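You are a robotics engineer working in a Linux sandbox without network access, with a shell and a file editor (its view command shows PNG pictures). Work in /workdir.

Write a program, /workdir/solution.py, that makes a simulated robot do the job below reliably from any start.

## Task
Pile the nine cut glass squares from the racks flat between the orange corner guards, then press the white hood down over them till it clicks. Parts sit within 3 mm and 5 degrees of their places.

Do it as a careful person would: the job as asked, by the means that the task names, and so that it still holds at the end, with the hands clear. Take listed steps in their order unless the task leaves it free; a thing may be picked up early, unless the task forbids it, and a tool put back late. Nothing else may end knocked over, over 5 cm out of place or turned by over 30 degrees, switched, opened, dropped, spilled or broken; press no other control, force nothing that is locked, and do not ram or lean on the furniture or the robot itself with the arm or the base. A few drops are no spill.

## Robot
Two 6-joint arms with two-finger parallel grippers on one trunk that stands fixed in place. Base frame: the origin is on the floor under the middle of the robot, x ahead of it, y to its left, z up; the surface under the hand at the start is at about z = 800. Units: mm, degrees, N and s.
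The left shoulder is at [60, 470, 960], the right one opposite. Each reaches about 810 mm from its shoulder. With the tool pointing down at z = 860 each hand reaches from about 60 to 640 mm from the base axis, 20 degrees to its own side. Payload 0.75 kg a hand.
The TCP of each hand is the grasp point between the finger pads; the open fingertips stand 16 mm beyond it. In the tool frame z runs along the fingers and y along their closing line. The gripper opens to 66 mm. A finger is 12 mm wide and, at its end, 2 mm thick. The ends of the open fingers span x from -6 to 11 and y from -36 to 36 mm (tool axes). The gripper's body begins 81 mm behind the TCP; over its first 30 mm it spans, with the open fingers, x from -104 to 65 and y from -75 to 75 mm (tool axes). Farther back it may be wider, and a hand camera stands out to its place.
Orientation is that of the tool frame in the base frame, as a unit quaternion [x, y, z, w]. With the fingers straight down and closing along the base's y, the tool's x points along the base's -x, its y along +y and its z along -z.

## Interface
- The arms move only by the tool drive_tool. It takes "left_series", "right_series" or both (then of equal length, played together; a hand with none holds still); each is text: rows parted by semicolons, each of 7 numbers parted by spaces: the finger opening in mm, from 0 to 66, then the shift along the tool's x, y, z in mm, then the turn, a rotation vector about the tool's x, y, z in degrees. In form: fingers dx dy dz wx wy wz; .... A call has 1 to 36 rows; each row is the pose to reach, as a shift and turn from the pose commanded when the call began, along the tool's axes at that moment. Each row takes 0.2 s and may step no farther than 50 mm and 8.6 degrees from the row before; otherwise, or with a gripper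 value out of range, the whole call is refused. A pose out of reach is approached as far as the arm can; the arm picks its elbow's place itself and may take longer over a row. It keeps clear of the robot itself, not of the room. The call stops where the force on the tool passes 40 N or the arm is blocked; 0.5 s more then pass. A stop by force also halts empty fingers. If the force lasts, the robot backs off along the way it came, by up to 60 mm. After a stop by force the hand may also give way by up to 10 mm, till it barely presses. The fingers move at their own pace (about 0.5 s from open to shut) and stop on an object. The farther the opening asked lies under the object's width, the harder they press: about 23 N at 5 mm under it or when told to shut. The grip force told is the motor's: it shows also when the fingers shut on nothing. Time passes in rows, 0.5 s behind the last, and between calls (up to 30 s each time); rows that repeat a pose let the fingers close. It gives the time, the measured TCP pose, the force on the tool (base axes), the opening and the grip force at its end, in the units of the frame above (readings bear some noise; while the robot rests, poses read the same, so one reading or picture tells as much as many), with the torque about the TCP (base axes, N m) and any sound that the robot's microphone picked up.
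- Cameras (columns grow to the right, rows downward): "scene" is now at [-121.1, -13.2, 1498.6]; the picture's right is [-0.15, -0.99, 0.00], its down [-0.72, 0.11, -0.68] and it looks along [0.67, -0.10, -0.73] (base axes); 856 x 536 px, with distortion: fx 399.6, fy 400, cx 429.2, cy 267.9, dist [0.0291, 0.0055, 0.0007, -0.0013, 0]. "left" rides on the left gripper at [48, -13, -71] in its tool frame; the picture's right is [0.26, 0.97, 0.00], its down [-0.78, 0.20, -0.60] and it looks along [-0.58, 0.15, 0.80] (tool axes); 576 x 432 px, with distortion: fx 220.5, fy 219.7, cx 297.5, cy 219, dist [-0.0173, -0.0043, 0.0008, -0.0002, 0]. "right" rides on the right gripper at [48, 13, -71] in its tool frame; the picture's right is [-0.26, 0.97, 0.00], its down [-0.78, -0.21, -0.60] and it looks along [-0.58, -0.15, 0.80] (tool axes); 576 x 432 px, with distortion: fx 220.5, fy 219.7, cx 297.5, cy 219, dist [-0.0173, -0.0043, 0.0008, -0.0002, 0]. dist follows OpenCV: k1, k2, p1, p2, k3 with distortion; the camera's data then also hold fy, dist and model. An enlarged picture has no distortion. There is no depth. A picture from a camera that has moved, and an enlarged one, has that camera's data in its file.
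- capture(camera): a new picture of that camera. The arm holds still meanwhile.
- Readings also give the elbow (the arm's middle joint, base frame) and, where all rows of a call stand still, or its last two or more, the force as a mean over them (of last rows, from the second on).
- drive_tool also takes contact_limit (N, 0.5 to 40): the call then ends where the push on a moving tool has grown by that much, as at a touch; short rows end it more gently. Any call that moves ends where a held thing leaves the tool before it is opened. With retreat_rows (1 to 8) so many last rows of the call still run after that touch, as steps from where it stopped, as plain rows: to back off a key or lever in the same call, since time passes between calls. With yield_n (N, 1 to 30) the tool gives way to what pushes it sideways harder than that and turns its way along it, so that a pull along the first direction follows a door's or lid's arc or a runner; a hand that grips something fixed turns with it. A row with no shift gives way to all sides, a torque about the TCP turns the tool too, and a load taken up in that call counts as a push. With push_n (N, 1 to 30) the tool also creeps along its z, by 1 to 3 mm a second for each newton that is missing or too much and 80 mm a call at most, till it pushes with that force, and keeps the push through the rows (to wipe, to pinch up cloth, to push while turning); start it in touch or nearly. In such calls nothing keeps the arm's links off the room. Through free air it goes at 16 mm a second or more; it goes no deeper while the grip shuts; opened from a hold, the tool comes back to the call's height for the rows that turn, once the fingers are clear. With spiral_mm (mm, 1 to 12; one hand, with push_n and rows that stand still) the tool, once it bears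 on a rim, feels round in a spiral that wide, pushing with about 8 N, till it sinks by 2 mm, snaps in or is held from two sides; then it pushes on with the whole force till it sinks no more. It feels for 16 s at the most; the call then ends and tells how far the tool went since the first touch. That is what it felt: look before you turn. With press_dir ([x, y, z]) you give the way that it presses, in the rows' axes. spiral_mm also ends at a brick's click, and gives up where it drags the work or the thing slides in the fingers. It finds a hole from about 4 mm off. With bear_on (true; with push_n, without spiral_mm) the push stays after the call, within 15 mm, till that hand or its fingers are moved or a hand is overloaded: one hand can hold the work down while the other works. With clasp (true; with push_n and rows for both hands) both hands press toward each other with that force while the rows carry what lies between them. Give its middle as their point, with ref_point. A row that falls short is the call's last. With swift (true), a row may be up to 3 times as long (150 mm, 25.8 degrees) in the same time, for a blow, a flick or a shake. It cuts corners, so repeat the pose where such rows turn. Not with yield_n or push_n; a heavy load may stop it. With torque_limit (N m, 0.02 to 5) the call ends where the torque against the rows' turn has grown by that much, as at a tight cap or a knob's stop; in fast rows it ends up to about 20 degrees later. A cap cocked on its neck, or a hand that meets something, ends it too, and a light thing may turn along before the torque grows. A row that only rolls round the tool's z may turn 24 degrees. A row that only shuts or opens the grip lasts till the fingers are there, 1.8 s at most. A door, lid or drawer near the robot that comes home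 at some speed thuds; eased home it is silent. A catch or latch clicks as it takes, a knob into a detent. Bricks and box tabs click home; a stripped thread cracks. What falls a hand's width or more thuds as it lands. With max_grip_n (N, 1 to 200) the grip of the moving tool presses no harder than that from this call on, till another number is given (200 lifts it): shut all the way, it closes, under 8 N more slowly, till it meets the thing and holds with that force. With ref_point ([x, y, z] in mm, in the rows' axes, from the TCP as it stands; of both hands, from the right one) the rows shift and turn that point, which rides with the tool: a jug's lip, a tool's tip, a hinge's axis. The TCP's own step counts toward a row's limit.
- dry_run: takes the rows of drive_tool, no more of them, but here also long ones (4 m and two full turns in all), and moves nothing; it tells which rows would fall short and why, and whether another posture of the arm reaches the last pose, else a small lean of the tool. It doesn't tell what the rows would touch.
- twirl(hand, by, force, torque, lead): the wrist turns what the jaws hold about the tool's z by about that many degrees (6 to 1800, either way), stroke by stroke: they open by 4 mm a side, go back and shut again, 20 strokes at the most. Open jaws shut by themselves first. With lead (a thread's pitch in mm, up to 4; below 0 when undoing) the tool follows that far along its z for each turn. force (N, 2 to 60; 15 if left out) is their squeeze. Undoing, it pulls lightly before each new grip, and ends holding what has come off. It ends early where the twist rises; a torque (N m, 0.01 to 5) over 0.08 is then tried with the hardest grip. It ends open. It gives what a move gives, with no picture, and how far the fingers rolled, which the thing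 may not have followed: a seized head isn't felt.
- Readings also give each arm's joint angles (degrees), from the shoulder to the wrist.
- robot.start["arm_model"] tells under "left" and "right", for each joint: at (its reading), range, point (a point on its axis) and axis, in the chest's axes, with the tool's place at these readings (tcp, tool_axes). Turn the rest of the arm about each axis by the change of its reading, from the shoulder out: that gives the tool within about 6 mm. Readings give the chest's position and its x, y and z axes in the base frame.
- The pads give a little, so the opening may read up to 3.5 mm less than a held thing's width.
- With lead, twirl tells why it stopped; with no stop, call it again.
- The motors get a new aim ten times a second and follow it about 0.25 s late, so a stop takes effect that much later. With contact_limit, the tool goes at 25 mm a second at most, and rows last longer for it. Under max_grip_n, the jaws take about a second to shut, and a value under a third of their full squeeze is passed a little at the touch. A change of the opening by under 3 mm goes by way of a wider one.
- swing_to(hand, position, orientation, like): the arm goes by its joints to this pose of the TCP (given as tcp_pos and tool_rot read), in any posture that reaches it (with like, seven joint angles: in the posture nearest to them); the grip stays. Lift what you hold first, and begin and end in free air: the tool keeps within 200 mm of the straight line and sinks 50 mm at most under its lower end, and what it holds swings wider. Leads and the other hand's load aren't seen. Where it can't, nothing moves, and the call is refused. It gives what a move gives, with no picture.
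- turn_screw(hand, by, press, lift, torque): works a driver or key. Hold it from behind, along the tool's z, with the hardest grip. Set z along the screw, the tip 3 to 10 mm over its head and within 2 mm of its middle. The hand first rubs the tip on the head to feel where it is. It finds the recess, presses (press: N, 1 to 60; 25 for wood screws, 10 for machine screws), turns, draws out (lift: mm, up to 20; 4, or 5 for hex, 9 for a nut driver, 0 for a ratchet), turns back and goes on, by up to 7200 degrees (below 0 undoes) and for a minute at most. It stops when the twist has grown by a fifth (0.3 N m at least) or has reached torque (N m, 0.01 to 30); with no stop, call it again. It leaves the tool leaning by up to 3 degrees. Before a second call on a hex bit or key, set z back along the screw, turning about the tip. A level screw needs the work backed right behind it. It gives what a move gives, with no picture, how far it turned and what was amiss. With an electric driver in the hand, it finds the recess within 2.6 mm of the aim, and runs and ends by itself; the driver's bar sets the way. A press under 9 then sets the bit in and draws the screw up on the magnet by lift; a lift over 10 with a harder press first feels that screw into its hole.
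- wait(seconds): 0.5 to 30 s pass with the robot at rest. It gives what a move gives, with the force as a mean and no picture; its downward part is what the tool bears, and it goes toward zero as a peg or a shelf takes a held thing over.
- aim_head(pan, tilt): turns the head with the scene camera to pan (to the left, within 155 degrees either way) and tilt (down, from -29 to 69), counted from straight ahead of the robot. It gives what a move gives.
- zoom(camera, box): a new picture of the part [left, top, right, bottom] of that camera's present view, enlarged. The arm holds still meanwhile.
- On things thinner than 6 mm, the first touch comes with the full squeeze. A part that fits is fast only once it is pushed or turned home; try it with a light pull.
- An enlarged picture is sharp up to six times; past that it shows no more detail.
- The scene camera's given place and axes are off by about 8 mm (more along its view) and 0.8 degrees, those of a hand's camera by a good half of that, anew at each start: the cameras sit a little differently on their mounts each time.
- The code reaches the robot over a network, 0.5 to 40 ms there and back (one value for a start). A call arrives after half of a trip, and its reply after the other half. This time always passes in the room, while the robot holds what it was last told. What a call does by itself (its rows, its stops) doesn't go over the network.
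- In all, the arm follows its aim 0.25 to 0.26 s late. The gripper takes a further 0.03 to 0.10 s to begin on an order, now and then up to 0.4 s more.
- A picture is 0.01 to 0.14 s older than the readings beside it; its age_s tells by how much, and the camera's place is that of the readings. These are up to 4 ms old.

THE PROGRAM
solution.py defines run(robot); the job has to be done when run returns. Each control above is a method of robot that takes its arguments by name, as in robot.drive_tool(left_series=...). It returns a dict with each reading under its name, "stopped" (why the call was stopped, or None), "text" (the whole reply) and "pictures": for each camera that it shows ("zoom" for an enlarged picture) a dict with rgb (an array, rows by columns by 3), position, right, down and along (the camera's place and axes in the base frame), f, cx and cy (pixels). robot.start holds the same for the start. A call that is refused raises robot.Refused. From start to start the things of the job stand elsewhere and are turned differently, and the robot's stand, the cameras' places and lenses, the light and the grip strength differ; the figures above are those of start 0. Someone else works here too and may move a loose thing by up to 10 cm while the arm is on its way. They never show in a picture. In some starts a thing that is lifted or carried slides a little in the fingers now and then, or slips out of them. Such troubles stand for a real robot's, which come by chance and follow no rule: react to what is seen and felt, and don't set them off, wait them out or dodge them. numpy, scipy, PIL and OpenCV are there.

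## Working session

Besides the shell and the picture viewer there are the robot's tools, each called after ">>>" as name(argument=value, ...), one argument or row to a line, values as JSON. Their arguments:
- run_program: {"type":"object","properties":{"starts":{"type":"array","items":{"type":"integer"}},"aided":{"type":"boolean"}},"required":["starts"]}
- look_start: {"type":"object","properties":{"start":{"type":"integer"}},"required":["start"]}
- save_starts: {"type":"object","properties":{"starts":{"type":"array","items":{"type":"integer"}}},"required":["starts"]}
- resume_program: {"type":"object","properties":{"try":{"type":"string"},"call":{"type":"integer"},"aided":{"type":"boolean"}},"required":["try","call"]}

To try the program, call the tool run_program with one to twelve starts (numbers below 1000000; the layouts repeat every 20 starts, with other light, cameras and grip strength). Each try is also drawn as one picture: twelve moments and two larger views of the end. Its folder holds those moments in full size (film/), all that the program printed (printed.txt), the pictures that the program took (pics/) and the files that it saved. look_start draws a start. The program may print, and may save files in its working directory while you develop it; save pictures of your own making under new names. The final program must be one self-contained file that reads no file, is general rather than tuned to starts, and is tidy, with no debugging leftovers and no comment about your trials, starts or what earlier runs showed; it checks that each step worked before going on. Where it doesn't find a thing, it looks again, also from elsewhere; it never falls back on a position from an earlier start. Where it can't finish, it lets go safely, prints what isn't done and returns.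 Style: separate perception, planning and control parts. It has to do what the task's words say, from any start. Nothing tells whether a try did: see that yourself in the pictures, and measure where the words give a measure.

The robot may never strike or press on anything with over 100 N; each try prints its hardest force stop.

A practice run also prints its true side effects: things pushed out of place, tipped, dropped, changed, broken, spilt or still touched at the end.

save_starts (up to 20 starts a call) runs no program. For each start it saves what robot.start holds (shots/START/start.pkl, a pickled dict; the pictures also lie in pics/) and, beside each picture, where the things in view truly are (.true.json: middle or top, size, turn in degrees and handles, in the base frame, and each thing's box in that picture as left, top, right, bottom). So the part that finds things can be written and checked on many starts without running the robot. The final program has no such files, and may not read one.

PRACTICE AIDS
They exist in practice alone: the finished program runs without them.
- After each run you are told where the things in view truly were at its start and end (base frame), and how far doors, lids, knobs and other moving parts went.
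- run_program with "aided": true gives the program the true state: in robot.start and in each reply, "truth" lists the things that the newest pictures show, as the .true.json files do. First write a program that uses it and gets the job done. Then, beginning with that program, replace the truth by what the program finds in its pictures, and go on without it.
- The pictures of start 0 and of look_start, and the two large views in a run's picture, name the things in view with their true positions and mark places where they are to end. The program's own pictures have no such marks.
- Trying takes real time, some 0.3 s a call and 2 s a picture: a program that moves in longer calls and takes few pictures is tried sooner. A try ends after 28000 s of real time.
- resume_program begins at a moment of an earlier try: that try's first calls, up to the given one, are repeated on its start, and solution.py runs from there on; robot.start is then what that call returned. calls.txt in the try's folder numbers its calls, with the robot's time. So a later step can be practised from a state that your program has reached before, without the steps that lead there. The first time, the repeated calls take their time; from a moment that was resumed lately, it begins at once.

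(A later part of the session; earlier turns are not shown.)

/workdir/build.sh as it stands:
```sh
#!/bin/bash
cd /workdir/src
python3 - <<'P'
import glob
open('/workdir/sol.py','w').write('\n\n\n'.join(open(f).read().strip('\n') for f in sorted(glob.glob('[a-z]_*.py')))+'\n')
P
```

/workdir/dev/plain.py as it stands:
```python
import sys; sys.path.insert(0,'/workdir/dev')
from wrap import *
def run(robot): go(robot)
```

```bash
cd /workdir && cat src/d_control.py
```

```text
# =============================================================================
# Control
# =============================================================================

class Trouble(Exception):
    """A step did not work."""


class Load:
    """What a hand carries: a body, its pose in the tool's frame, and its poses on the way up from its place."""

    def __init__(self, body, held, way):
        self.body, self.held, self.gripped, self.way = body, held, held, way

    lift = property(lambda self: self.way @ inverse(self.held))


class Arm:
    """Moves one arm along paths of postures, and makes up for its joints' friction.

    Each joint rests behind its aim by a lag that depends on the way it last turned, and the shoulder's also on
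    how far the arm leans out. The lags are learnt as it goes.
    """

    FAST, GENTLE, SLOW = 130.0, 50.0, 25.0      # mm a second
    ROW_TIME, MOST_ROWS = 0.2, 30
    LAGS = ((-0.16, -1.46, -0.92, -0.4, -0.37, -0.27), (0.14, 0.1, 0.0, 0.44, 0.29, 0.23))
    LEAN_LAGS, LOAD_LAG = (-1.77, -0.53), -0.23

    def __init__(self, robot, belief, hand):
        self.robot, self.belief, self.hand = robot, belief, hand
        self.camera = HandCamera(robot, belief, hand)
        self.kinematics = self.camera.kinematics
        self.lags = np.array(self.LAGS)
        self.asked_opening = WIDE_OPEN
        self.reply = robot.start
        self.aim, self.aim_known = self.reading, False
        self.load, self.heard = None, ""

    reading = property(lambda self: tool_reading(self.reply, self.hand))
    opening = property(lambda self: self.reply[self.hand + "_opening"])
    offsets = property(lambda self: self.belief[self.hand, "joints"])
    joints = property(lambda self: self.kinematics.solve(self.reading) + self.offsets)
    pose = property(lambda self: self.kinematics.tool(self.joints))

    def swing(self, tool):
        """Go to a pose in free air by the robot's own means; from then on the aim is known."""
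        try:
            reply = self.robot.swing_to(hand=self.hand, position=tool[:3, 3].tolist(),
                                        orientation=Rotation.from_matrix(tool[:3, :3]).as_quat().tolist(),
                                        like=np.insert(self.kinematics.solve(tool), 2, 0).tolist())
        except self.robot.Refused:
            return False
        self.reply = reply
        self.aim, self.aim_known = (self.reading, False) if reply["stopped"] else (tool, True)
        return self.aim_known

    def send(self, aims):
        far, angle = gap(self.aim, aims[0])
        aims = [*line(self.aim, aims[0], int(max(far / 40, angle / 7)) + 1), *aims[1:]]
        rows = (" ".join(f"{value:.2f}" for value in (self.asked_opening, *to_step(inverse(self.aim) @ aim))) for aim in aims)
        self.reply = self.robot.drive_tool(**{self.hand + "_series": "; ".join(rows)})
        self.aim = aims[-1]
        self.heard += str(self.reply.get("heard") or "")
        if self.reply["stopped"]:
            self.aim, self.aim_known = self.reading, False
            raise Trouble(f"the {self.hand} arm was stopped: {self.reply['stopped']}")

    def follow(self, postures, speed, free=True):
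        """Go through these postures. In free air, what is left of the way at the end corrects the lags."""
        path = np.vstack([self.joints, postures])
        if np.isnan(path).any():
            raise Trouble(f"a pose is out of the {self.hand} arm's reach")
        tools = self.kinematics.tool(path)
        way = np.cumsum([0] + [max(far, 4.5 * angle) + 1e-6 for far, angle in map(gap, tools, tools[1:])])
        pieces = int(way[-1] / (speed * self.ROW_TIME * (self.MOST_ROWS - 3))) + 1
        count = int(way[-1] / pieces / (speed * self.ROW_TIME)) + 3
        pace = np.minimum(1, np.minimum(np.arange(count) + 0.5, np.arange(count)[::-1] + 0.5) / 2)
        for piece in range(pieces):
            marks = way[-1] * (piece + np.cumsum(pace) / pace.sum()) / pieces
            rows = np.column_stack([np.interp(marks, way, joint) for joint in path.T])
            self.push_through(rows, free)

    def push_through(self, rows, free):
        sides, side = [], np.zeros(6)
        for change in np.diff(np.vstack([self.joints, rows]), axis=0):
            side = np.clip(side + change / 0.12, -1, 1)
            sides.append(side)
        lags = np.tile(self.lags[:, None], (1, len(rows), 1))
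        lean = np.sin(np.radians(rows[:, 1] - self.offsets[1] + self.kinematics.crook))
        lags[..., 1] += np.outer(self.LEAN_LAGS, lean) + self.LOAD_LAG * bool(self.load)
        middle, band = rows + lags.mean(axis=0), (lags[1] - lags[0]) / 2
        aims = middle + band * np.array(sides)
        self.send(self.kinematics.tool(np.vstack([aims, aims[-1], middle[-1]]) - self.offsets))
        if free:
            left = np.clip(rows[-1] - self.joints, -0.8, 0.8)
            self.lags += 0.35 * left * [side < -0.7, side > 0.7]
            self.lags = self.lags.mean(axis=0) + np.outer((-1, 1), np.maximum((self.lags[1] - self.lags[0]) / 2, 0.08))

    def through(self, tools, speed, free=True):
        """Go straight from pose to pose."""
        poses = np.concatenate([line(a, b, 6) for a, b in zip([self.pose, *tools], tools)])
        self.follow(self.kinematics.solve(poses), speed, free)

    def miss(self, goal, points):
        """How far these points on the tool are from where the goal puts them; height counts half."""
        return np.linalg.norm((apply(goal, points) - apply(self.pose, points)) * (1, 1, 0.5), axis=1).max()

    def settle(self, goal, points, tolerance, speed=GENTLE):
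        for _ in range(6):
            if self.miss(goal, points) <= tolerance:
                break
            self.through([goal], speed)
        return self.miss(goal, points)

    def grip(self, opening):
        self.asked_opening = opening
        self.send([self.aim])

    def points(self):
        """Points on the gripper and its load, in the tool's frame."""
        return carrying(self.load.body, self.load.held, self.opening) if self.load else gripper_points(WIDE_OPEN)

    def bodies(self):
        """What the arm hides from the scene camera: groups of bodies, each with its pose."""
        forearm, tool = self.kinematics.links(self.joints)
        hand = [box(*spans) for spans in GRIPPER_BODY] + [box(both(40), both(40), (-230, -81))]
        hand += [body for side in (-1, 1) for body in finger_bodies(side, self.opening)]
        hand += [self.load.body.moved(self.load.held)] if self.load else []
        return (hand, tool), ([box(both(40), both(40), (-330, 30))], forearm)


class Job:
    """The job's steps. Each checks its outcome, and returns the step that follows or raises Trouble."""

    MOST_SETBACKS = 6       # in a row, with no pane laid between them
    HEAD_VIEWS = ((0, 47), (-14, 54), (14, 41))

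    def __init__(self, robot):
        self.robot, self.belief = robot, Belief()
        self.belief.put("level", [BOARD_Z], spread(1.5))
        self.room = Room(self.belief)
        self.scene = SceneCamera(robot, self.belief)
        self.arms = {hand: Arm(robot, self.belief, hand) for hand in RACKS}
        self.arm = self.arms["left"]
        self.pick = self.lay = self.cover = self.last_held = None
        self.step, self.setbacks = self.get_ready, 0
        self.flat, self.clicked, self.finished = 0, False, False

    # ---- Moving --------------------------------------------------------------

    def travel(self, tool):
        arm = self.arm
        route = plan_route(self.room, arm.kinematics, arm.joints, arm.kinematics.solve(tool), arm.points())
        if route is None:
            raise Trouble(f"there is no free way for the {arm.hand} arm")
        arm.follow(route, arm.FAST)

    @staticmethod
    def parking(arm):
        return shift(300, -520 * arm.kinematics.sense, 1150) @ turn("y", 180)

    def park(self):
        if gap(self.arm.pose, self.parking(self.arm))[0] > 60:
            self.travel(self.parking(self.arm))
        if not self.arm.aim_known:
            self.arm.swing(self.parking(self.arm))

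    def employ(self, hand):
        """Work with this arm from now on, and keep the other out of the way."""
        if hand != self.arm.hand:
            self.park()
            self.arm = self.arms[hand]

    def rise(self):
        """Lift the tool and its load clear of the work, as straight up as the arm can."""
        arm = self.arm
        lack = shortfall(apply(arm.pose, arm.points())[:, 2].min(), BOARD_Z + PANE_TOP + 20)
        inward = unit(arm.kinematics.root[:3, 3] - arm.pose[:3, 3]) * (1, 1, 0)
        for share in (0, 0.15, 0.3, 0.6) if lack else ():
            goal = shift(*(lack * (UP + share * inward))) @ arm.pose
            if arm.kinematics.slack(arm.kinematics.solve(goal)) > 0:
                return arm.through([goal], arm.GENTLE, False)

    def let_go(self, opening):
        """Open the jaws and draw them back off the load."""
        arm = self.arm
        arm.load = None
        arm.grip(opening)
        arm.through([shift(z=20) @ arm.pose @ shift(z=-35)], arm.GENTLE, False)

    # ---- Looking -------------------------------------------------------------

    def overview(self, points):
        """The scene camera's enlarged picture of these points, with the arm masked."""
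        return self.scene.hide(self.scene.zoom(points), *self.arm.bodies())

    def base_overview(self):
        return self.overview(outline(self.room.base, PLINTH_HALF + 10, GUARD_TOP + 10))

    def rack_overview(self, slots):
        corners = [(x, y + side, z) for x, y in slots for side in both(PANE_SIDE / 2) for z in (RACK_TOP, PANE_TOP)]
        return self.overview(apply(self.room.board, corners))

    def locate(self, name, model, centre, spans, step, yaws):
        """Find a thing with the scene camera: first within these spans round a pose, then farther off."""
        for look, view in enumerate(self.HEAD_VIEWS):
            if look:
                self.scene.aim(*view)
            xs, ys = (np.arange(-span - 60 * look, span + 60 * look + 1, size) for span, size in zip(spans, step))
            corners = np.vstack([part.solid.corners for part in model.parts])
            region = np.vstack([corners + (x, y, 0) for x in xs[[0, -1]] for y in ys[[0, -1]]])
            if self.scene.scan(self.overview(apply(centre, 0.85 * region)), name, model, centre, xs, ys, yaws):
                return
        raise Trouble(f"the {name} is not to be seen")

    def survey(self):
        """Find the racks, the base and the hood, or make sure that they are where they were."""
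        room, scene, quarter = self.room, self.scene, np.arange(-45, 45, 6)
        scene.aim(*self.HEAD_VIEWS[0])
        if "board" in self.belief.groups and room.slots:
            self.belief.loosen("board", spread(3, 3, 0.5))
        if room.slots and ("board" not in self.belief.groups
                           or not scene.sight(self.rack_overview(room.slots), "board", rack_model(room.slots)).clear):
            self.locate("board", rack_model(room.slots), shift(430, 20, BOARD_Z), (130, 200), (4, 12), np.arange(-8, 9))
        if room.hood_is != "on":
            self.locate("base", base_model(room.piled), room.board @ shift(20), (150, 130), (5, 5), quarter)
        if room.hood_is == "aside":
            self.locate("hood", hood_model(), room.board @ shift(70, -190), (110, 130), (5, 5), quarter)

    def take_stock(self):
        """See which slots hold panes. One that is in none may have fallen on the pile, which is checked next."""
        room, slots = self.room, [slot for rack in RACKS.values() for slot in rack]
        fit = self.scene.find(self.rack_overview(slots), rack_model(slots), room.board, spread(1, 1, 1, 0.1, 0.1, 0.1), 0)
        seen = [slot for slot, found, sought in zip(slots, fit.found, fit.sought) if found > 0.55 * sought]
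        if len(seen) == PANE_COUNT - room.piled:
            room.racked = {rack: [slot for slot in RACKS[rack] if slot in seen] for rack in RACKS}
        room.piled = PANE_COUNT - len(room.slots)

    def look(self, name, model, enlarged=None):
        """Sight a thing with the hand's camera; if it does not show, once more from a little aside."""
        arm = self.arm
        for again in (False, True):
            if again:
                arm.through([shift(z=10) @ arm.pose @ shift(0, 0, -15) @ turn("z", 8)], arm.GENTLE)
            picture = arm.camera.capture()
            if arm.load and not again:
                self.check_load(picture)
            if enlarged is not None:
                picture = arm.camera.zoom(enlarged)
            fit = arm.camera.sight(self.unobstructed(picture), name, model)
            if fit.clear:
                return fit
        raise Trouble(f"the {name} is not where it was")

    def unobstructed(self, picture):
        arm = self.arm
        return arm.camera.hide(picture, arm.opening, [arm.load.body.moved(arm.load.held)] if arm.load else [])

    def look_at_base(self):
        self.look("base", base_model(self.room.piled), outline(self.room.base, GUARD_OUTER + 8, GUARD_TOP))

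    def check_load(self, picture):
        """See how the load lies between the fingers now."""
        arm, load = self.arm, self.arm.load
        if self.room.hood_is == "carried":
            fit, slid = arm.camera.find_held(arm.camera.hide(picture, arm.opening), hood_model(), load.gripped,
                                             spread(2, 2, 2, 2, 2, 2), spread(9, 9, 6, 9, 9, 12))
        else:
            fit, slid = arm.camera.find_held(picture, held_pane_model(load.held, arm.opening), load.gripped,
                                             spread(2.5, 0.4, 1.5, 0.7, 1, 0.7), spread(14, 0.4, 8, 0.7, 10, 0.7))
        if arm.opening < 1.5 or not fit.clear:
            raise Trouble("the load does not show between the fingers")
        load.held, load.gripped = fit.pose, fit.pose if slid else load.gripped

    def bring(self, goal_for, corners, tolerance):
        """Bring these corners of the load to their goal, a function of how it is held; it may slide meanwhile."""
        arm = self.arm
        for _ in range(4):
            arm.settle(goal_for(arm.load.held), apply(arm.load.held, corners), tolerance)
            picture = arm.camera.capture()
            self.check_load(picture)
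            if arm.camera.sight(self.unobstructed(picture), "base", base_model(self.room.piled)).contrary:
                raise Trouble("the base is not where it was")
            if arm.miss(goal_for(arm.load.held), apply(arm.load.held, corners)) < tolerance + 0.8:
                return
        raise Trouble("the load cannot be brought in line with the guards")

    def pile_is_flat(self):
        """Whether the pile's top is level and as high as so many panes make it."""
        room, picture = self.room, self.base_overview()
        self.belief.loosen("base", spread(1.5, 1.5, 0.7))
        guards = self.scene.sight(picture, "base", base_model(room.piled))
        if guards.contrary:
            raise Trouble("the base is not where it was")
        top = Search(picture, pile_model(room.piled), guards.pose, spread(0.7, 0.7, 3, 1, 1, 0.5)).best(2)
        return guards.clear and top.support > 0.7 and -2.2 < top.step[2] < 3.3 and np.hypot(*top.step[3:5]) < 1.6

    def hood_sits(self):
        """Whether the hood is down over the guards."""
        seat = self.room.base @ shift(z=PLINTH_TOP)
        picture = self.overview(outline(seat, HOOD_HALF + 15, KNOB_TOP))
        fit = self.scene.find(picture, hood_model(), seat, spread(2, 2, 3, 1, 1, 1))
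        return fit.clear and max(gap(fit.pose, seat)) < 7

    # ---- The panes -----------------------------------------------------------

    def get_ready(self):
        for arm in self.arms.values():
            arm.camera.calibrate(arm.camera.whole, arm.opening)
            arm.swing(self.parking(arm))
            arm.camera.calibrate(arm.camera.capture(), arm.opening)
        self.survey()
        return self.take_pane

    def choose_pane(self):
        """The arm and the pinch for the next pane: the foremost of a rack if that can be done."""
        room = self.room
        for slots in ([rack[0] for rack in room.racked.values() if rack], room.slots):
            plans = [(plan[0] + 12 * (arm is not self.arm), hand, plan[1]) for hand, arm in self.arms.items()
                     for slot in slots if (plan := plan_pane(room, arm.kinematics, arm.camera.mount[:3, 3], slot))]
            if plans:
                return min(plans)[1:]
        raise Trouble("no arm can bring another pane to the base")

    def take_pane(self):
        hand, pick = self.choose_pane()
        self.employ(hand)
        arm, room, self.pick, self.lay = self.arm, self.room, pick, None
        rack = next(slots for slots in room.racked.values() if pick.slot in slots)
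        tips = [(x, 0, FINGER_TIP) for x in both(20)]
        for back in (110, 50) if len(rack) in map(len, RACKS.values()) or self.setbacks else (50,):
            self.travel(pick.tool(room.board, back))
            fit = self.look("board", rack_model(rack))
        if fit.found[rack.index(pick.slot)] < 0.4 * fit.sought[rack.index(pick.slot)]:
            raise Trouble("a pane is not in its slot")
        arm.grip(pick.OPENING)
        arm.settle(pick.tool(room.board, 32), tips, 2.5)
        if arm.settle(pick.tool(room.board), tips, 1.3) > 4:
            raise Trouble("the fingers do not get round the pane")
        arm.grip(0)
        if not PANE_THICK - 3.5 < arm.opening < PANE_THICK + 2:
            raise Trouble("the fingers shut on no pane")
        rack.remove(pick.slot)
        deeper = (inverse(arm.pose) @ pick.tool(room.board))[2, 3]
        arm.load = Load(pane_body(), shift(z=deeper) @ pick.held, pick.way(room.board))
        arm.through(arm.load.lift[1:], arm.GENTLE)
        return self.lay_pane

    def lay_pane(self):
        arm, room, load = self.arm, self.room, self.arm.load
        camera, floor = arm.camera.mount[:3, 3], pile_top(room.piled)
        lay = self.lay = plan_lay(room, arm.kinematics, camera, load.held, arm.joints)
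        if lay is None:
            raise Trouble("the pane cannot be laid as it is held")
        self.last_held = load.held
        self.travel(lay.viewing(room.base, load.held, camera))
        self.look_at_base()
        holding = lambda height, gap: lay.holding(room.base, load.held, height, gap)
        corners = [(x, 0, PANE_SIDE) for x in both(PANE_SIDE / 2)]
        arm.through([holding(lay.ABOVE, lay.GAP), holding(lay.ENTRY + 12, lay.GAP)], arm.GENTLE)
        self.bring(lambda held: lay.holding(room.base, held, lay.ENTRY, lay.GAP), corners, 1.4)
        for height in np.linspace(GUARD_TOP - 9, floor + 4, int((GUARD_TOP - floor) / 22) + 1):
            arm.through([holding(height, lay.GAP - 1)], arm.SLOW)
            if arm.miss(holding(height, lay.GAP - 1), apply(load.held, corners)) > 5:
                raise Trouble("the pane does not go in between the guards")
        arm.through([holding(floor + 3, 2), holding(floor, 1.5)], arm.SLOW, False)
        self.check_load(arm.camera.capture())
        if arm.miss(holding(floor, 1.5), apply(load.held, corners)) > 4.5:
            raise Trouble("the pane does not stand on the pile")
        arm.load, self.last_held = None, load.held
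        room.piled += 1
        arm.grip(WIDE_OPEN)
        self.ease_down(lay.lowering(room.base, load.held, floor), arm.GENTLE)
        self.travel(load.lift[-1])
        return self.check_pile

    def ease_down(self, way, speed):
        """Take the lower finger down this way with the pane's edge on it, and draw it out."""
        arm, floor = self.arm, pile_top(self.room.piled - 1)
        arm.through(way, speed, False)
        high = arm.pose[2, 3] - way[-1][2, 3]
        if high > 1.5:
            arm.through([shift(z=-min(high, 4) / 2) @ way[-1]], arm.SLOW, False)
        *out, up = self.lay.leaving(self.room.base, self.last_held, floor)
        arm.through(out, arm.SLOW / 2, False)
        arm.through([up], arm.FAST)

    def reseat_pane(self):
        """Ease the last pane off the near guards, where the finger may have left it."""
        arm = self.arm
        above, behind, *way = self.lay.reseating(self.room.base, self.last_held, pile_top(self.room.piled - 1))
        self.travel(above)
        self.look_at_base()
        arm.through([behind], arm.GENTLE)
        arm.settle(behind, [(0, 0, FINGER_TIP)], 1.0)
        self.ease_down(way, arm.SLOW / 2)
        self.park()

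    def check_pile(self):
        room = self.room
        if room.piled and not self.pile_is_flat():
            self.park()
            if self.lay and not self.pile_is_flat():
                self.reseat_pane()
            if not self.pile_is_flat():
                raise Trouble("the last pane does not lie flat")
        if room.piled > self.flat:
            self.flat, self.setbacks = room.piled, 0
        if self.scene.sight(self.overview(outline(room.hood, HOOD_HALF + 15, KNOB_TOP)), "hood", hood_model()).contrary:
            raise Trouble("the hood is not where it was")
        return self.take_pane if room.slots else self.take_hood

    # ---- The hood ------------------------------------------------------------

    def clasp_knob(self, hood):
        arm, cover = self.arm, self.cover
        if arm.settle(cover.tool(hood), [(x, 0, 0) for x in both(20)], 1.5) > 4:
            raise Trouble("the fingers do not get round the knob")
        arm.grip(0)
        if not 2 * KNOB_RADIUS - 8 < arm.opening < 2 * KNOB_RADIUS + 3:
            raise Trouble("the fingers shut on no knob")
        arm.load = Load(hood_body(), cover.held, np.array([hood @ shift(z=up) for up in (0, 20, cover.ABOVE)]))

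    def take_hood(self):
        room = self.room
        plans = [(plan, hand) for hand, arm in self.arms.items() if (plan := plan_hood(room, arm.kinematics))]
        if not plans:
            raise Trouble("no arm can bring the hood to the base")
        (_, cover), hand = min(plans)
        self.employ(hand)
        arm, self.cover = self.arm, cover
        self.travel(cover.setting(room.base)[0])
        self.look_at_base()
        self.travel(cover.viewing(room.hood))
        self.look("hood", hood_model())
        arm.settle(cover.tool(room.hood, 15, 25), [(x, 0, 0) for x in both(20)], 3)
        self.look("hood", hood_model())
        self.clasp_knob(room.hood)
        room.hood_is = "carried"
        arm.through(arm.load.lift[1:], arm.GENTLE)
        return self.set_hood

    def lower_hood(self, height):
        """Aim the hood's rim at this height over the base; return the height that it got to."""
        arm = self.arm
        arm.through([self.cover.holding(self.room.base, arm.load.held, height)], arm.SLOW, False)
        return (inverse(self.room.base) @ arm.pose @ arm.load.held)[2, 3]

    def set_hood(self):
        arm, room, cover = self.arm, self.room, self.cover
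        self.check_load(arm.camera.capture())
        self.travel(cover.holding(room.base, arm.load.held, cover.ABOVE))
        if self.scene.sight(self.base_overview(), "base", base_model(room.piled)).contrary:
            raise Trouble("the base is not where it was")
        self.bring(lambda held: cover.holding(room.base, held, cover.ENTRY), hood_body().corners, 1.3)
        arm.heard = ""
        for height in (GUARD_TOP - 18, PLINTH_TOP + 14):
            if self.lower_hood(height) > height + 9:
                raise Trouble("the hood does not go over the guards")
        room.hood_is = "on"
        return self.press_hood

    def press_hood(self):
        arm, room = self.arm, self.room
        if not arm.load:
            seat = room.hood @ turn("z", self.cover.side)
            self.travel(self.cover.viewing(seat))
            arm.through([self.cover.tool(seat, 15, 25)], arm.GENTLE)
            self.clasp_knob(seat)
        for depth in (2, 10, 18, 30):
            rim = self.lower_hood(PLINTH_TOP - depth)
            self.clicked = "snap" in arm.heard and rim < PLINTH_TOP + 6
            if self.clicked:
                break
        arm.through([arm.pose], arm.SLOW, False)
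        self.let_go(WIDE_OPEN)
        return self.check_hood

    def check_hood(self):
        self.park()
        if not self.clicked:
            raise Trouble("the hood has not clicked")
        if not self.hood_sits():
            raise Trouble("the hood does not show on the base")
        self.finished = True

    # ---- Setbacks ------------------------------------------------------------

    def back_out(self):
        """Bring the arm clear of the work, with its load unless that is lost or is the hood on the base."""
        arm, room = self.arm, self.room
        if arm.load and (arm.opening < 1.5 or room.hood_is == "on"):
            arm.load = None
        if not arm.load and arm.asked_opening == 0:
            self.let_go(WIDE_OPEN if self.cover else Pick.OPENING)
        self.rise()
        if arm.load:
            return self.travel(arm.load.lift[-1])
        arm.grip(WIDE_OPEN)
        self.park()

    def put_back(self):
        """Set the load down where it was taken."""
        arm, room = self.arm, self.room
        place, near, *way = arm.load.lift
        arm.through([*way[::-1], near], arm.GENTLE)
        arm.settle(near, apply(arm.load.held, arm.load.body.corners), 1.2)
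        arm.through([place], arm.SLOW, False)
        self.let_go(WIDE_OPEN if self.cover else Pick.OPENING)
        self.back_out()

    def recover(self):
        """Back out of a step that did not work, look round anew, and return the step to go on with."""
        arm, room = self.arm, self.room
        self.back_out()
        if arm.load and self.setbacks % 2 == 0:
            self.put_back()
        if self.cover and not arm.load:
            self.scene.aim(*self.HEAD_VIEWS[self.setbacks % len(self.HEAD_VIEWS)])
            room.hood_is = "on" if self.clicked or self.hood_sits() else "aside"
        if room.hood_is == "on":
            self.clicked |= "snap" in arm.heard
            return self.check_hood if self.clicked else self.press_hood
        self.belief.loosen((arm.hand, "joints"), spread([0.3] * 6))
        self.survey()
        if arm.load:
            return self.set_hood if room.hood_is == "carried" else self.lay_pane
        self.take_stock()
        return self.check_pile

    def give_up(self):
        try:
            self.back_out()
            if self.arm.load:
                self.put_back()
        except (Trouble, self.robot.Refused) as trouble:
            print(f"The {self.arm.hand} hand may not be clear: {trouble}.")
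        print(f"Not done: {PANE_COUNT - self.flat} of the {PANE_COUNT} panes are not known to lie flat on the pile,"
              f" and the hood is not known to be pressed home.")

    def do(self):
        while self.step and self.setbacks <= self.MOST_SETBACKS:
            try:
                self.step = self.step()
            except (Trouble, self.robot.Refused) as trouble:
                print(f"Setback: {trouble}.")
                self.room.failed.append(self.cover or self.lay or self.pick)
                self.step, self.setbacks = self.recover, self.setbacks + 1
        if self.finished:
            print("Done: the panes lie flat between the guards and the hood has clicked home.")
        else:
            self.give_up()


def run(robot):
    Job(robot).do()
```

```bash
cd /workdir && cat src/b_perception.py; ./build.sh; cp dev/plain.py solution.py; ls runs
```

```text
# =============================================================================
# Perception
# =============================================================================

# How the inside of an edge differs from its outside.
ORANGE, GREEN, ANY = range(3)

Part = namedtuple("Part", "solid cue creases keep", defaults=(False, None))
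Model = namedtuple("Model", "parts opaque", defaults=((),))
Edges = namedtuple("Edges", "point along outward cue part")


class Fit(namedtuple("Fit", "pose step doubt found sought")):
    """A model's pose in the camera's frame; found and sought count the edge points of each part."""

    @property
    def support(self):
        return self.found.sum() / max(self.sought.sum(), 1)

    @property
    def clear(self):
        """Whether the picture shows the thing beyond doubt."""
        return self.found.sum() >= 0.54 * self.sought.sum() + 10

    @property
    def contrary(self):
        """Whether the thing's place is in view and the thing is not there."""
        return self.support < 0.35 and self.sought.sum() >= 20


def tones(rgb):
    """Layers of redness, lightness and orange; the last makes up for glare, which bleaches orange."""
    red, green, blue = cv2.split(cv2.GaussianBlur(rgb, (0, 0), 0.6))
    ramp = lambda value, low, high: np.clip((value - low) / (high - low), 0, 1)
    glare = ramp(red, 230, 250) * ramp(green, 130, 230) * ramp(red - blue, 30, 70)
    return np.dstack([(red - green) / (red + green + 16),
                      0.4 * np.log(cv2.GaussianBlur(rgb.min(axis=2), (0, 0), 0.6) + 25),
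                      1.5 * (red - green) / (np.maximum(red - blue, 0) + 200) + 0.3 * glare])


class Picture:
    """A camera's picture with its lens, and a mask of what is in the way."""

    def __init__(self, shot):
        self.rgb = np.asarray(shot["rgb"], np.float32)
        self.size = np.array(self.rgb.shape[1::-1])
        self.focal = np.array([shot["f"], shot.get("fy", shot["f"])], float)
        self.centre = np.array([shot["cx"], shot["cy"]], float)
        self.dist = np.array(shot.get("dist", np.zeros(5)), float)
        axes = np.column_stack([shot["right"], shot["down"], shot["along"]])
        self.pose = pose(Rotation.from_matrix(axes).as_matrix(), shot["position"])
        self.clear = np.ones(self.rgb.shape[:2], np.uint8)
        self.tone = tones(self.rgb)
        self._slopes = {}

    def project(self, points):
        """Pixels of points given in the camera's frame."""
        depth = np.maximum(points[..., 2], 5.0)
        x, y = points[..., 0] / depth, points[..., 1] / depth
        if self.dist.any():
            k1, k2, p1, p2, k3 = self.dist
            r2 = np.minimum(x * x + y * y, 4.0)
            radial = 1 + r2 * (k1 + r2 * (k2 + r2 * k3))
            x, y = (x * radial + 2 * p1 * x * y + p2 * (r2 + 2 * x * x),
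                    y * radial + p1 * (r2 + 2 * y * y) + 2 * p2 * x * y)
        return np.stack([x, y], axis=-1) * self.focal + self.centre

    def cover(self, solids, placed, margin=3):
        """Mask out these bodies; placed is their pose in the camera's frame."""
        for solid in solids:
            ends = apply(placed, solid.corners[solid.edges[:, :2]])
            points = np.linspace(ends[:, 0], ends[:, 1], 8).reshape(-1, 3)
            points = points[points[:, 2] > 6]
            if len(points) > 2:
                outline = cv2.convexHull(np.clip(self.project(points), -2e4, 2e4).astype(np.int32))
                cv2.fillConvexPoly(self.clear, outline, 0)
                cv2.polylines(self.clear, [outline], True, 0, 2 * margin)
        self._slopes.clear()

    def lookup(self, layer, pixels):
        """A layer's values at these pixels, and zero outside the picture."""
        x, y = np.rint(pixels[..., 0]).astype(int), np.rint(pixels[..., 1]).astype(int)
        inside = (x > 1) & (x < self.size[0] - 2) & (y > 1) & (y < self.size[1] - 2)
        values = layer[np.where(inside, y, 0), np.where(inside, x, 0)]
        return values * (inside if values.ndim == inside.ndim else inside[..., None])

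    def slopes(self, blur):
        """The steps in each tone along x and y, at this blur."""
        if blur not in self._slopes:
            tone = cv2.GaussianBlur(self.tone, (0, 0), blur)
            steps = np.dstack([np.gradient(tone, axis=1), np.gradient(tone, axis=0)])
            self._slopes[blur] = steps * (2.5 * blur * self.clear[..., None]).astype(np.float32)
        return self._slopes[blur]


def edge_strength(steps, cue):
    """How well outward steps in the tones agree with each edge's cue."""
    red, light, orange = np.moveaxis(steps, -1, 0)
    return np.select([cue == ORANGE, cue == GREEN], [-orange, red], np.hypot(red, light))


def model_edges(model, picture, placed, spacing):
    """Points on the model's edges that show when it has this pose in the camera's frame."""
    eye = inverse(placed)[:3, 3]
    pixel = lambda points: np.linalg.norm(points - eye, axis=-1) / picture.focal[0]
    found = []
    for index, part in enumerate(model.parts):
        ends = part.solid.seen_edges(eye, part.creases)
        seen = picture.project(apply(placed, ends))
        length = np.minimum(np.linalg.norm(seen[:, 1] - seen[:, 0], axis=1), 900)
        count = np.where(length > 3.5, np.maximum((length - 3) // spacing, 1), 0).astype(int)
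        which = np.repeat(np.arange(len(ends)), count)
        share = (np.arange(count.sum()) - np.repeat(np.cumsum(count) - count, count) + 1) / (count[which] + 1)
        a, b = ends[which, 0], ends[which, 1]
        weight = share * pixel(a) / (share * pixel(a) + (1 - share) * pixel(b))
        point = a + (b - a) * weight[:, None]
        outward = unit(np.cross(b - a, point - eye))
        outward *= np.sign(np.sum(outward * (point - part.solid.corners.mean(axis=0)), axis=1))[:, None]
        keep = np.ones(len(point), bool) if part.keep is None else part.keep(point)
        found.append([v[keep] for v in (point, unit(b - a), outward, np.full(len(point), part.cue),
                                        np.full(len(point), index))])
    edges = Edges(*map(np.concatenate, zip(*found)))
    beside = edges.point + edges.outward * (2.0 * pixel(edges.point))[:, None]
    keep = np.ones(len(beside), bool)
    for part in model.parts:
        if part.cue in (ORANGE, GREEN):
            keep &= ~((edges.cue == part.cue) & part.solid.meets(eye, beside, 9.0))
    for solid in model.opaque:
        keep &= ~solid.meets(eye, edges.point, 0.999)
    return Edges(*(values[keep] for values in edges))


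def edge_pixels(edges, picture, placed):
    """Where the edges lie in the picture, and their outward normals there."""
    at, ahead, out = (picture.project(apply(placed, edges.point + 0.1 * way))
                      for way in (0, edges.along, edges.outward))
    normal = unit(ahead - at)[:, ::-1] * (1, -1)
    return at, normal * np.sign(np.sum(normal * (out - at), axis=1))[:, None]


def measure_edges(picture, at, normal, cue, reach):
    """For each edge point, the way along its normal to the likeliest edge, and that edge's strength."""
    way = np.arange(-reach - 1.5, reach + 1.6, 0.5)
    profile = 0
    for aside in (-1, 0, 1):
        grid = (at + aside * normal[:, ::-1] * (1, -1))[:, None] + normal[:, None] * way[:, None]
        profile = profile + cv2.remap(picture.tone, grid.astype(np.float32), None, cv2.INTER_LINEAR,
                                      borderMode=cv2.BORDER_REPLICATE) / 3
    strength = edge_strength(profile[:, 4:] - profile[:, :-4], cue[:, None])
    before, middle, after, way = strength[:, :-2], strength[:, 1:-1], strength[:, 2:], way[3:-3]
    peaks = np.where((middle >= before) & (middle > after), np.maximum(middle, 0), 0)
    best = np.argmax(np.sqrt(peaks) / (1 + (way / reach) ** 2), axis=1)
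    before, middle, after, peak = (v[np.arange(len(at)), best] for v in (before, middle, after, peaks))
    nudge = np.clip(0.5 * (before - after) / np.minimum(before - 2 * middle + after, -1e-6), -0.5, 0.5)
    return way[best] + 0.5 * nudge, peak


class Search:
    """Finds a model in a picture, near the pose in the camera's frame at which it is expected.

    The model is moved by a step of six numbers about its middle; doubt is the covariance of that step.
    """

    FAINT, PIXEL_NOISE, MODEL_ERROR = 0.025, 2.0, 0.7

    def __init__(self, picture, model, expected, doubt):
        self.picture, self.model = picture, model
        self.outer, self.inner = expected @ middle_of(model), inverse(middle_of(model))
        self.doubt, self.prior = doubt, np.linalg.inv(doubt)

    def placed(self, step):
        return self.outer @ from_step(step) @ self.inner

    def surprise(self, steps):
        return np.sum(steps @ self.prior * steps, axis=-1)

    def sample(self):
        """A few of the model's edge points, and their normals in the picture."""
        edges = model_edges(self.model, self.picture, self.placed(np.zeros(6)), 4)
        at, normal = edge_pixels(edges, self.picture, self.placed(np.zeros(6)))
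        near = np.flatnonzero(np.all((at > -60) & (at < self.picture.size + 60), axis=1))
        chosen = near[np.linspace(0, len(near) - 1, min(len(near), 140)).astype(int)]
        return Edges(*(values[chosen] for values in edges)), normal[chosen]

    def rate(self, steps, edges, normal, blur):
        """The mean edge strength under the model for many steps at once."""
        turns = Rotation.from_rotvec(steps[:, 3:], degrees=True).as_matrix()
        points = apply(self.inner, edges.point) @ turns.transpose(0, 2, 1) + steps[:, None, :3]
        slopes = self.picture.lookup(self.picture.slopes(blur), self.picture.project(apply(self.outer, points)))
        outward = slopes[..., :3] * normal[:, :1] + slopes[..., 3:] * normal[:, 1:]
        strength = np.maximum(edge_strength(outward, edges.cue), 0)
        return np.mean(strength / (strength + 0.12), axis=1) * (1 - 0.003 * self.surprise(steps))

    def candidates(self, count):
        """Likely steps, by a random search from coarse to fine."""
        edges, normal = self.sample()
        if len(normal) < 8:
            return []
        random = np.random.default_rng(0)
        draw = lambda *shape: random.normal(size=(*shape, 6)) @ np.linalg.cholesky(self.doubt).T
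        steps = 1.3 * draw(1500 * count)
        steps = steps[np.argsort(-self.rate(steps, edges, normal, 4.0))[:4 * count]]
        for blur, scale in ((4.0, 0.4), (2.5, 0.25), (2.5, 0.15), (1.5, 0.08)):
            trials = steps[:, None] + scale * draw(len(steps), 80)
            trials[:, 0] = steps
            rating = self.rate(trials.reshape(-1, 6), edges, normal, blur).reshape(len(steps), -1)
            steps = trials[np.arange(len(steps)), rating.argmax(axis=1)]
        return steps[np.argsort(-rating.max(axis=1))[:count]]

    def refine(self, step, reaches=(8, 6, 4, 3, 3)):
        """Robust least squares on the edges near the model's."""
        picture, parts = self.picture, len(self.model.parts)
        for reach in reaches:
            edges = model_edges(self.model, picture, self.placed(step), 4)
            at, normal = edge_pixels(edges, picture, self.placed(step))
            shown = picture.lookup(picture.clear, at) > 0
            if shown.sum() < 8:
                return Fit(self.placed(step), step, self.doubt, np.zeros(parts, int), np.zeros(parts, int))
            edges, at, normal = Edges(*(values[shown] for values in edges)), at[shown], normal[shown]
            offset, strength = measure_edges(picture, at, normal, edges.cue, reach)
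            moves = np.column_stack([
                np.sum((picture.project(apply(self.placed(step + 0.01 * axis), edges.point)) - at) * normal, axis=1)
                for axis in np.eye(6)]) / 0.01
            trust = np.where(strength > self.FAINT, strength / (strength + 0.06), 0) / self.PIXEL_NOISE ** 2
            change = np.zeros(6)
            near = np.clip(self.MODEL_ERROR * picture.focal[0] / apply(self.placed(step), edges.point)[:, 2].mean(), 1.2, 2.0)
            for scale in np.linspace(reach, max(reach / 4, near), 6):
                weight = trust / (1 + ((offset - moves @ change) / scale) ** 2) ** 2
                normal_matrix = moves.T @ (moves * weight[:, None]) + self.prior
                change = np.linalg.solve(normal_matrix, moves.T @ (weight * offset) - self.prior @ step)
            step = step + change
        agree = (trust > 0) & (np.abs(offset - moves @ change) < near)
        self.last = edges, at, normal, offset, agree, weight
        return Fit(self.placed(step), step, np.linalg.inv(normal_matrix),
                   np.bincount(edges.part[agree], minlength=parts), np.bincount(edges.part, minlength=parts))

    def best(self, tries):
        fits = [self.refine(step) for step in [np.zeros(6), *(self.candidates(tries) if tries else [])]]
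        return max(fits, key=lambda fit: fit.found.sum() * fit.support - self.surprise(fit.step))


def middle_of(model):
    return shift(*np.mean([part.solid.corners.mean(axis=0) for part in model.parts], axis=0))


def spread(*deviations):
    """The covariance of independent errors."""
    return np.diag(np.square(np.hstack(deviations), dtype=float))


# ---- Models of the things ----------------------------------------------------

def guard_legs():
    section = [(GUARD_INNER, GUARD_FOOT), (GUARD_OUTER, GUARD_FOOT), (GUARD_OUTER, GUARD_TOP),
               (GUARD_OUTER - 0.8, GUARD_TOP), (GUARD_INNER, GUARD_TOP - 6.5)]
    return [Solid(apply(turn("z", angle), [(x, side * y, z) for x, z in section for y in (GUARD_END, x)]))
            for angle in (0, 90, 180, 270) for side in (1, -1)]


def pile_top(count):
    return PAD_TOP + PANE_THICK * count


def base_model(count):
    """The guards, with so many panes between them."""
    pile = box(both(GUARD_INNER - 0.7), both(GUARD_INNER - 0.7), (0, pile_top(count)))
    return Model([Part(leg, ORANGE) for leg in guard_legs()], [pile])


def pile_model(count):
    """The upper outline of so many panes, in the base's frame."""
    top = pile_top(count) - ARRIS / 2
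    pile = box(both(PANE_SIDE / 2), both(PANE_SIDE / 2), (PAD_TOP, top))
    return Model([Part(pile, GREEN, False, lambda p: p[:, 2] > top - 0.01)], guard_legs())


def finger_wedge(side, opening):
    return Solid([(x, side * (opening / 2 + y), z) for z, xs, ys in FINGER_WEDGE for x in xs for y in ys])


def finger_bodies(side, opening):
    """One whole finger with its slide, as convex pieces in the tool's frame."""
    return [Solid([(x, side * (opening / 2 + y), z) for z, xs, ys in sections for x in xs for y in ys])
            for sections in (FINGER_WEDGE, FINGER_ROOT)]


def finger_model(opening):
    return Model([Part(finger_wedge(side, opening), ANY, True, lambda p: p[:, 2] > -24) for side in (-1, 1)])


def pane_body():
    half = np.array([PANE_SIDE, PANE_THICK, PANE_SIDE]) / 2
    return Solid([sign * (half - ARRIS * (1 - face)) + (0, 0, PANE_SIDE / 2)
                  for sign in itertools.product((-1, 1), repeat=3) for face in np.eye(3)])


def pane_strip(placed):
    """A pane's green upper edge face."""
    return box(both(PANE_SIDE / 2 - ARRIS / 2), both(PANE_THICK / 2 - ARRIS), (-0.01, 0)).moved(placed)


def pane_in_slot(slot):
    return shift(*slot, PANE_TOP) @ turn("y", 90) @ FLAT


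def held_pane_model(held, opening):
    """A pane that lies at about this pose between the fingers."""
    fingers = [body.moved(inverse(held)) for side in (-1, 1) for body in finger_bodies(side, opening)]
    at_ends = lambda p: np.abs(p[:, 0]) > PANE_SIDE / 2 - ARRIS - 0.01
    return Model([Part(pane_strip(np.eye(4)), GREEN, False, lambda p: ~at_ends(p)),
                  Part(pane_body(), ANY, False, lambda p: at_ends(p) | (p[:, 2] > 1))], fingers)


def rack_model(slots):
    """The upper edges of the panes in these slots, in the board's frame."""
    return Model([Part(pane_strip(pane_in_slot(slot)), GREEN) for slot in slots])


def hood_body():
    return box(both(HOOD_HALF), both(HOOD_HALF), (0, HOOD_TOP))


def hood_model():
    body = hood_body()
    knob = Solid([(KNOB_RADIUS * np.cos(a), KNOB_RADIUS * np.sin(a), z)
                  for a in np.arange(8) * np.pi / 4 for z in (HOOD_TOP, KNOB_TOP)])
    face = [(HOOD_HALF + d, y, z) for d in (0.01, 0.02) for y in both(HOOD_HALF - 1) for z in STRIPE]
    along = lambda p: np.abs(p[:, 2] - np.mean(STRIPE)) > 0.49 * (STRIPE[1] - STRIPE[0])
    stripes = [Part(Solid(apply(turn("z", angle), face)), ORANGE, False, along) for angle in (0, 90, 180, 270)]
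    return Model([Part(body, ANY, True, lambda p: p[:, 2] > 1), *stripes], [body, knob])


# ---- Keeping track -----------------------------------------------------------

class Belief:
    """A Kalman filter over named groups of numbers: the robot's errors and the places of the things."""

    def __init__(self):
        self.values, self.doubt, self.groups = np.zeros(0), np.zeros((0, 0)), {}

    def __getitem__(self, name):
        return self.values[self.groups[name]]

    def put(self, name, values, doubt):
        """Begin a group, or begin it anew."""
        if name not in self.groups:
            self.groups[name] = slice(len(self.values), len(self.values) + len(values))
            self.values, self.doubt = np.pad(self.values, (0, len(values))), np.pad(self.doubt, (0, len(values)))
        group = self.groups[name]
        self.doubt[group, :] = self.doubt[:, group] = 0
        self.values[group], self.doubt[group, group] = values, doubt

    def loosen(self, name, doubt):
        self.doubt[self.groups[name], self.groups[name]] += doubt

    def place(self, name):
        """The pose of a thing that stands on the board."""
        x, y, yaw = self[name]
        return shift(x, y, self["level"][0]) @ turn("z", yaw)

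    def observe(self, picture, model, expect, slop):
        """Fit a model where expect() puts it in the camera's frame, and learn from the fit if it is clear."""
        middle = middle_of(model)
        back, slopes = inverse(expect() @ middle), []
        for nudge in 0.01 * np.eye(len(self.values)):
            self.values += nudge
            slopes.append(to_step(back @ expect() @ middle) / 0.01)
            self.values -= nudge
        slopes = np.transpose(slopes)
        doubt = slopes @ self.doubt @ slopes.T + slop
        width = np.sqrt(np.trace(doubt[:3, :3]))
        fit = Search(picture, model, expect(), doubt).best(int(np.clip(width / 3, 1, 8)))
        if fit.clear:
            gain = self.doubt @ slopes.T @ np.linalg.inv(doubt)
            self.values += gain @ fit.step
            self.doubt -= gain @ (doubt - fit.doubt) @ gain.T
        return fit


class Camera:
    """Takes pictures, and finds things in them."""

    SLOP = spread(0.5, 0.5, 0.7, 0.25, 0.25, 0.2)

    def __init__(self, robot, belief, name, mount_doubt):
        self.robot, self.belief, self.name = robot, belief, name
        self.whole = Picture(robot.start["pictures"][name])
        belief.put((name, "mount"), np.zeros(6), mount_doubt)

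    def pose(self, picture):
        """Where the camera truly was."""
        return picture.pose @ from_step(self.belief[self.name, "mount"])

    def capture(self):
        self.whole = Picture(self.robot.capture(camera=self.name)["pictures"][self.name])
        return self.whole

    def zoom(self, points, pad=0.08):
        """An enlarged picture of these points; the camera must stand as for the last capture."""
        size = self.whole.size
        pixels = np.clip(self.whole.project(apply(inverse(self.pose(self.whole)), points)), 0, size)
        low, high = pixels.min(axis=0), pixels.max(axis=0)
        part = size * np.clip(np.max((high - low) / size) * (1 + 2 * pad), 1 / 6, 1)
        corner = np.clip((low + high - part) / 2, 0, size - part)
        window = [int(round(value)) for value in (*corner, *(corner + part))]
        return Picture(self.robot.zoom(camera=self.name, box=window)["pictures"]["zoom"])

    def sight(self, picture, name, model):
        """Find a thing near its believed place, and update the belief."""
        return self.belief.observe(picture, model, lambda: inverse(self.pose(picture)) @ self.belief.place(name), self.SLOP)

    def find(self, picture, model, expected, doubt, tries=3):
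        """The fit of a model near a pose, with its pose in the robot's frame."""
        fit = Search(picture, model, inverse(self.pose(picture)) @ expected, doubt).best(tries)
        return fit._replace(pose=self.pose(picture) @ fit.pose)


class SceneCamera(Camera):
    def __init__(self, robot, belief):
        super().__init__(robot, belief, "scene", spread(7, 7, 12, 0.8, 0.8, 0.8))

    def aim(self, pan, tilt):
        self.robot.aim_head(pan=pan, tilt=tilt)
        self.capture()

    def hide(self, picture, *groups):
        """Mask bodies; each group is some bodies and their pose in the robot's frame."""
        for solids, placed in groups:
            picture.cover(solids, inverse(self.pose(picture)) @ placed, 6)
        return picture

    def scan(self, picture, name, model, centre, xs, ys, yaws):
        """Seek a thing at any of these offsets and turns from a pose; tell whether it was found."""
        steps = np.array([(x, y, 0) for x in xs for y in ys], float)
        guesses = []
        for yaw in yaws:
            search = Search(picture, model, inverse(self.pose(picture)) @ centre @ turn("z", yaw), 1e12 * np.eye(6))
            rating = search.rate(np.pad(apply(turn("z", -yaw), steps), ((0, 0), (0, 3))), *search.sample(), 4.0)
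            guesses += [(rating[k], *steps[k, :2], yaw) for k in np.argsort(-rating)[:20]]
        places, fits = [], []
        for _, x, y, yaw in sorted(guesses, reverse=True):
            if len(places) < 4 and all(np.hypot(x - a, y - b) > 20 for a, b in places):
                places.append((x, y))
                fits.append(self.find(picture, model, centre @ shift(x, y) @ turn("z", yaw), spread(8, 8, 8, 1, 1, 2), 1))
        best = max(fits, key=lambda fit: fit.found.sum() * fit.support)
        return best.clear and self.adopt(picture, name, model, best).clear

    def adopt(self, picture, name, model, fit):
        """Believe a thing on the board's level, in the line of sight of this fit."""
        middle = middle_of(model)[:3, 3]
        eye, seen = self.pose(picture)[:3, 3], apply(fit.pose, middle)
        seen = eye + (seen - eye) * (self.belief["level"][0] + middle[2] - eye[2]) / (seen[2] - eye[2])
        x, y, _ = seen - apply(turn("z", heading(fit.pose)), middle)
        self.belief.put(name, (x, y, heading(fit.pose)), spread(20, 20, 3))
        return self.sight(picture, name, model)


class HandCamera(Camera):
    """A gripper's camera. Its true place on the gripper is found from how the fingers show in it."""

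    def __init__(self, robot, belief, hand):
        super().__init__(robot, belief, hand, spread(4, 4, 5, 0.45, 0.45, 0.45))
        self.kinematics = Kinematics(robot.start, hand)
        self.given = inverse(tool_reading(robot.start, hand)) @ self.whole.pose
        belief.put((hand, "joints"), np.zeros(6), spread(1.5, 1.2, 1.2, 3.0, 2.5, 2.5))

    @property
    def mount(self):
        return self.given @ from_step(self.belief[self.name, "mount"])

    def tool(self, picture):
        joints = self.kinematics.solve(picture.pose @ inverse(self.given))
        return self.kinematics.tool(joints + self.belief[self.name, "joints"])

    def pose(self, picture):
        return self.tool(picture) @ self.mount

    def calibrate(self, picture, opening):
        return self.belief.observe(picture, finger_model(opening), lambda: inverse(self.mount),
                                   spread(0.3, 0.3, 0.4, 0.2, 0.2, 0.2))

    def hide(self, picture, opening, solids=()):
        """Mask the fingers, and these bodies in the tool's frame."""
        fingers = [body for side in (-1, 1) for body in finger_bodies(side, opening)]
        picture.cover(fingers + list(solids), inverse(self.mount))
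        return picture

    def sight(self, picture, name, model):
        self.belief.loosen((self.name, "joints"), spread([0.04] * 6))
        return super().sight(picture, name, model)

    def find_held(self, picture, model, gripped, doubt, slid):
        """The fit of something between the fingers, with its pose in the tool's frame, and whether it has slid.

        It is sought near the pose it was gripped in: first with the grip's doubt, then with that of a slide.
        """
        fit = first = Search(picture, model, inverse(self.mount) @ gripped, doubt).best(2)
        if first.support < 0.8:
            wider = Search(picture, model, inverse(self.mount) @ gripped, slid).best(6)
            fit = wider if wider.support > first.support + 0.12 else first
        return fit._replace(pose=self.mount @ fit.pose), fit is not first


def outline(placed, half, top):
    """The corners of an upright square thing."""
    return apply(placed, box(both(half), both(half), (0, top)).corners)
002_start1
003_start1
004_start1
005_start1
006_start1
007_start1
008_start4
009_start4
010_start4
011_start1
011_start4
012_start1
012_start4
013_start1
014_start11
015_start11
015_start6
016_start11
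017_start14
018_start2
018_start8
019_start18
019_start2
019_start5
019_start9
020_start2
```

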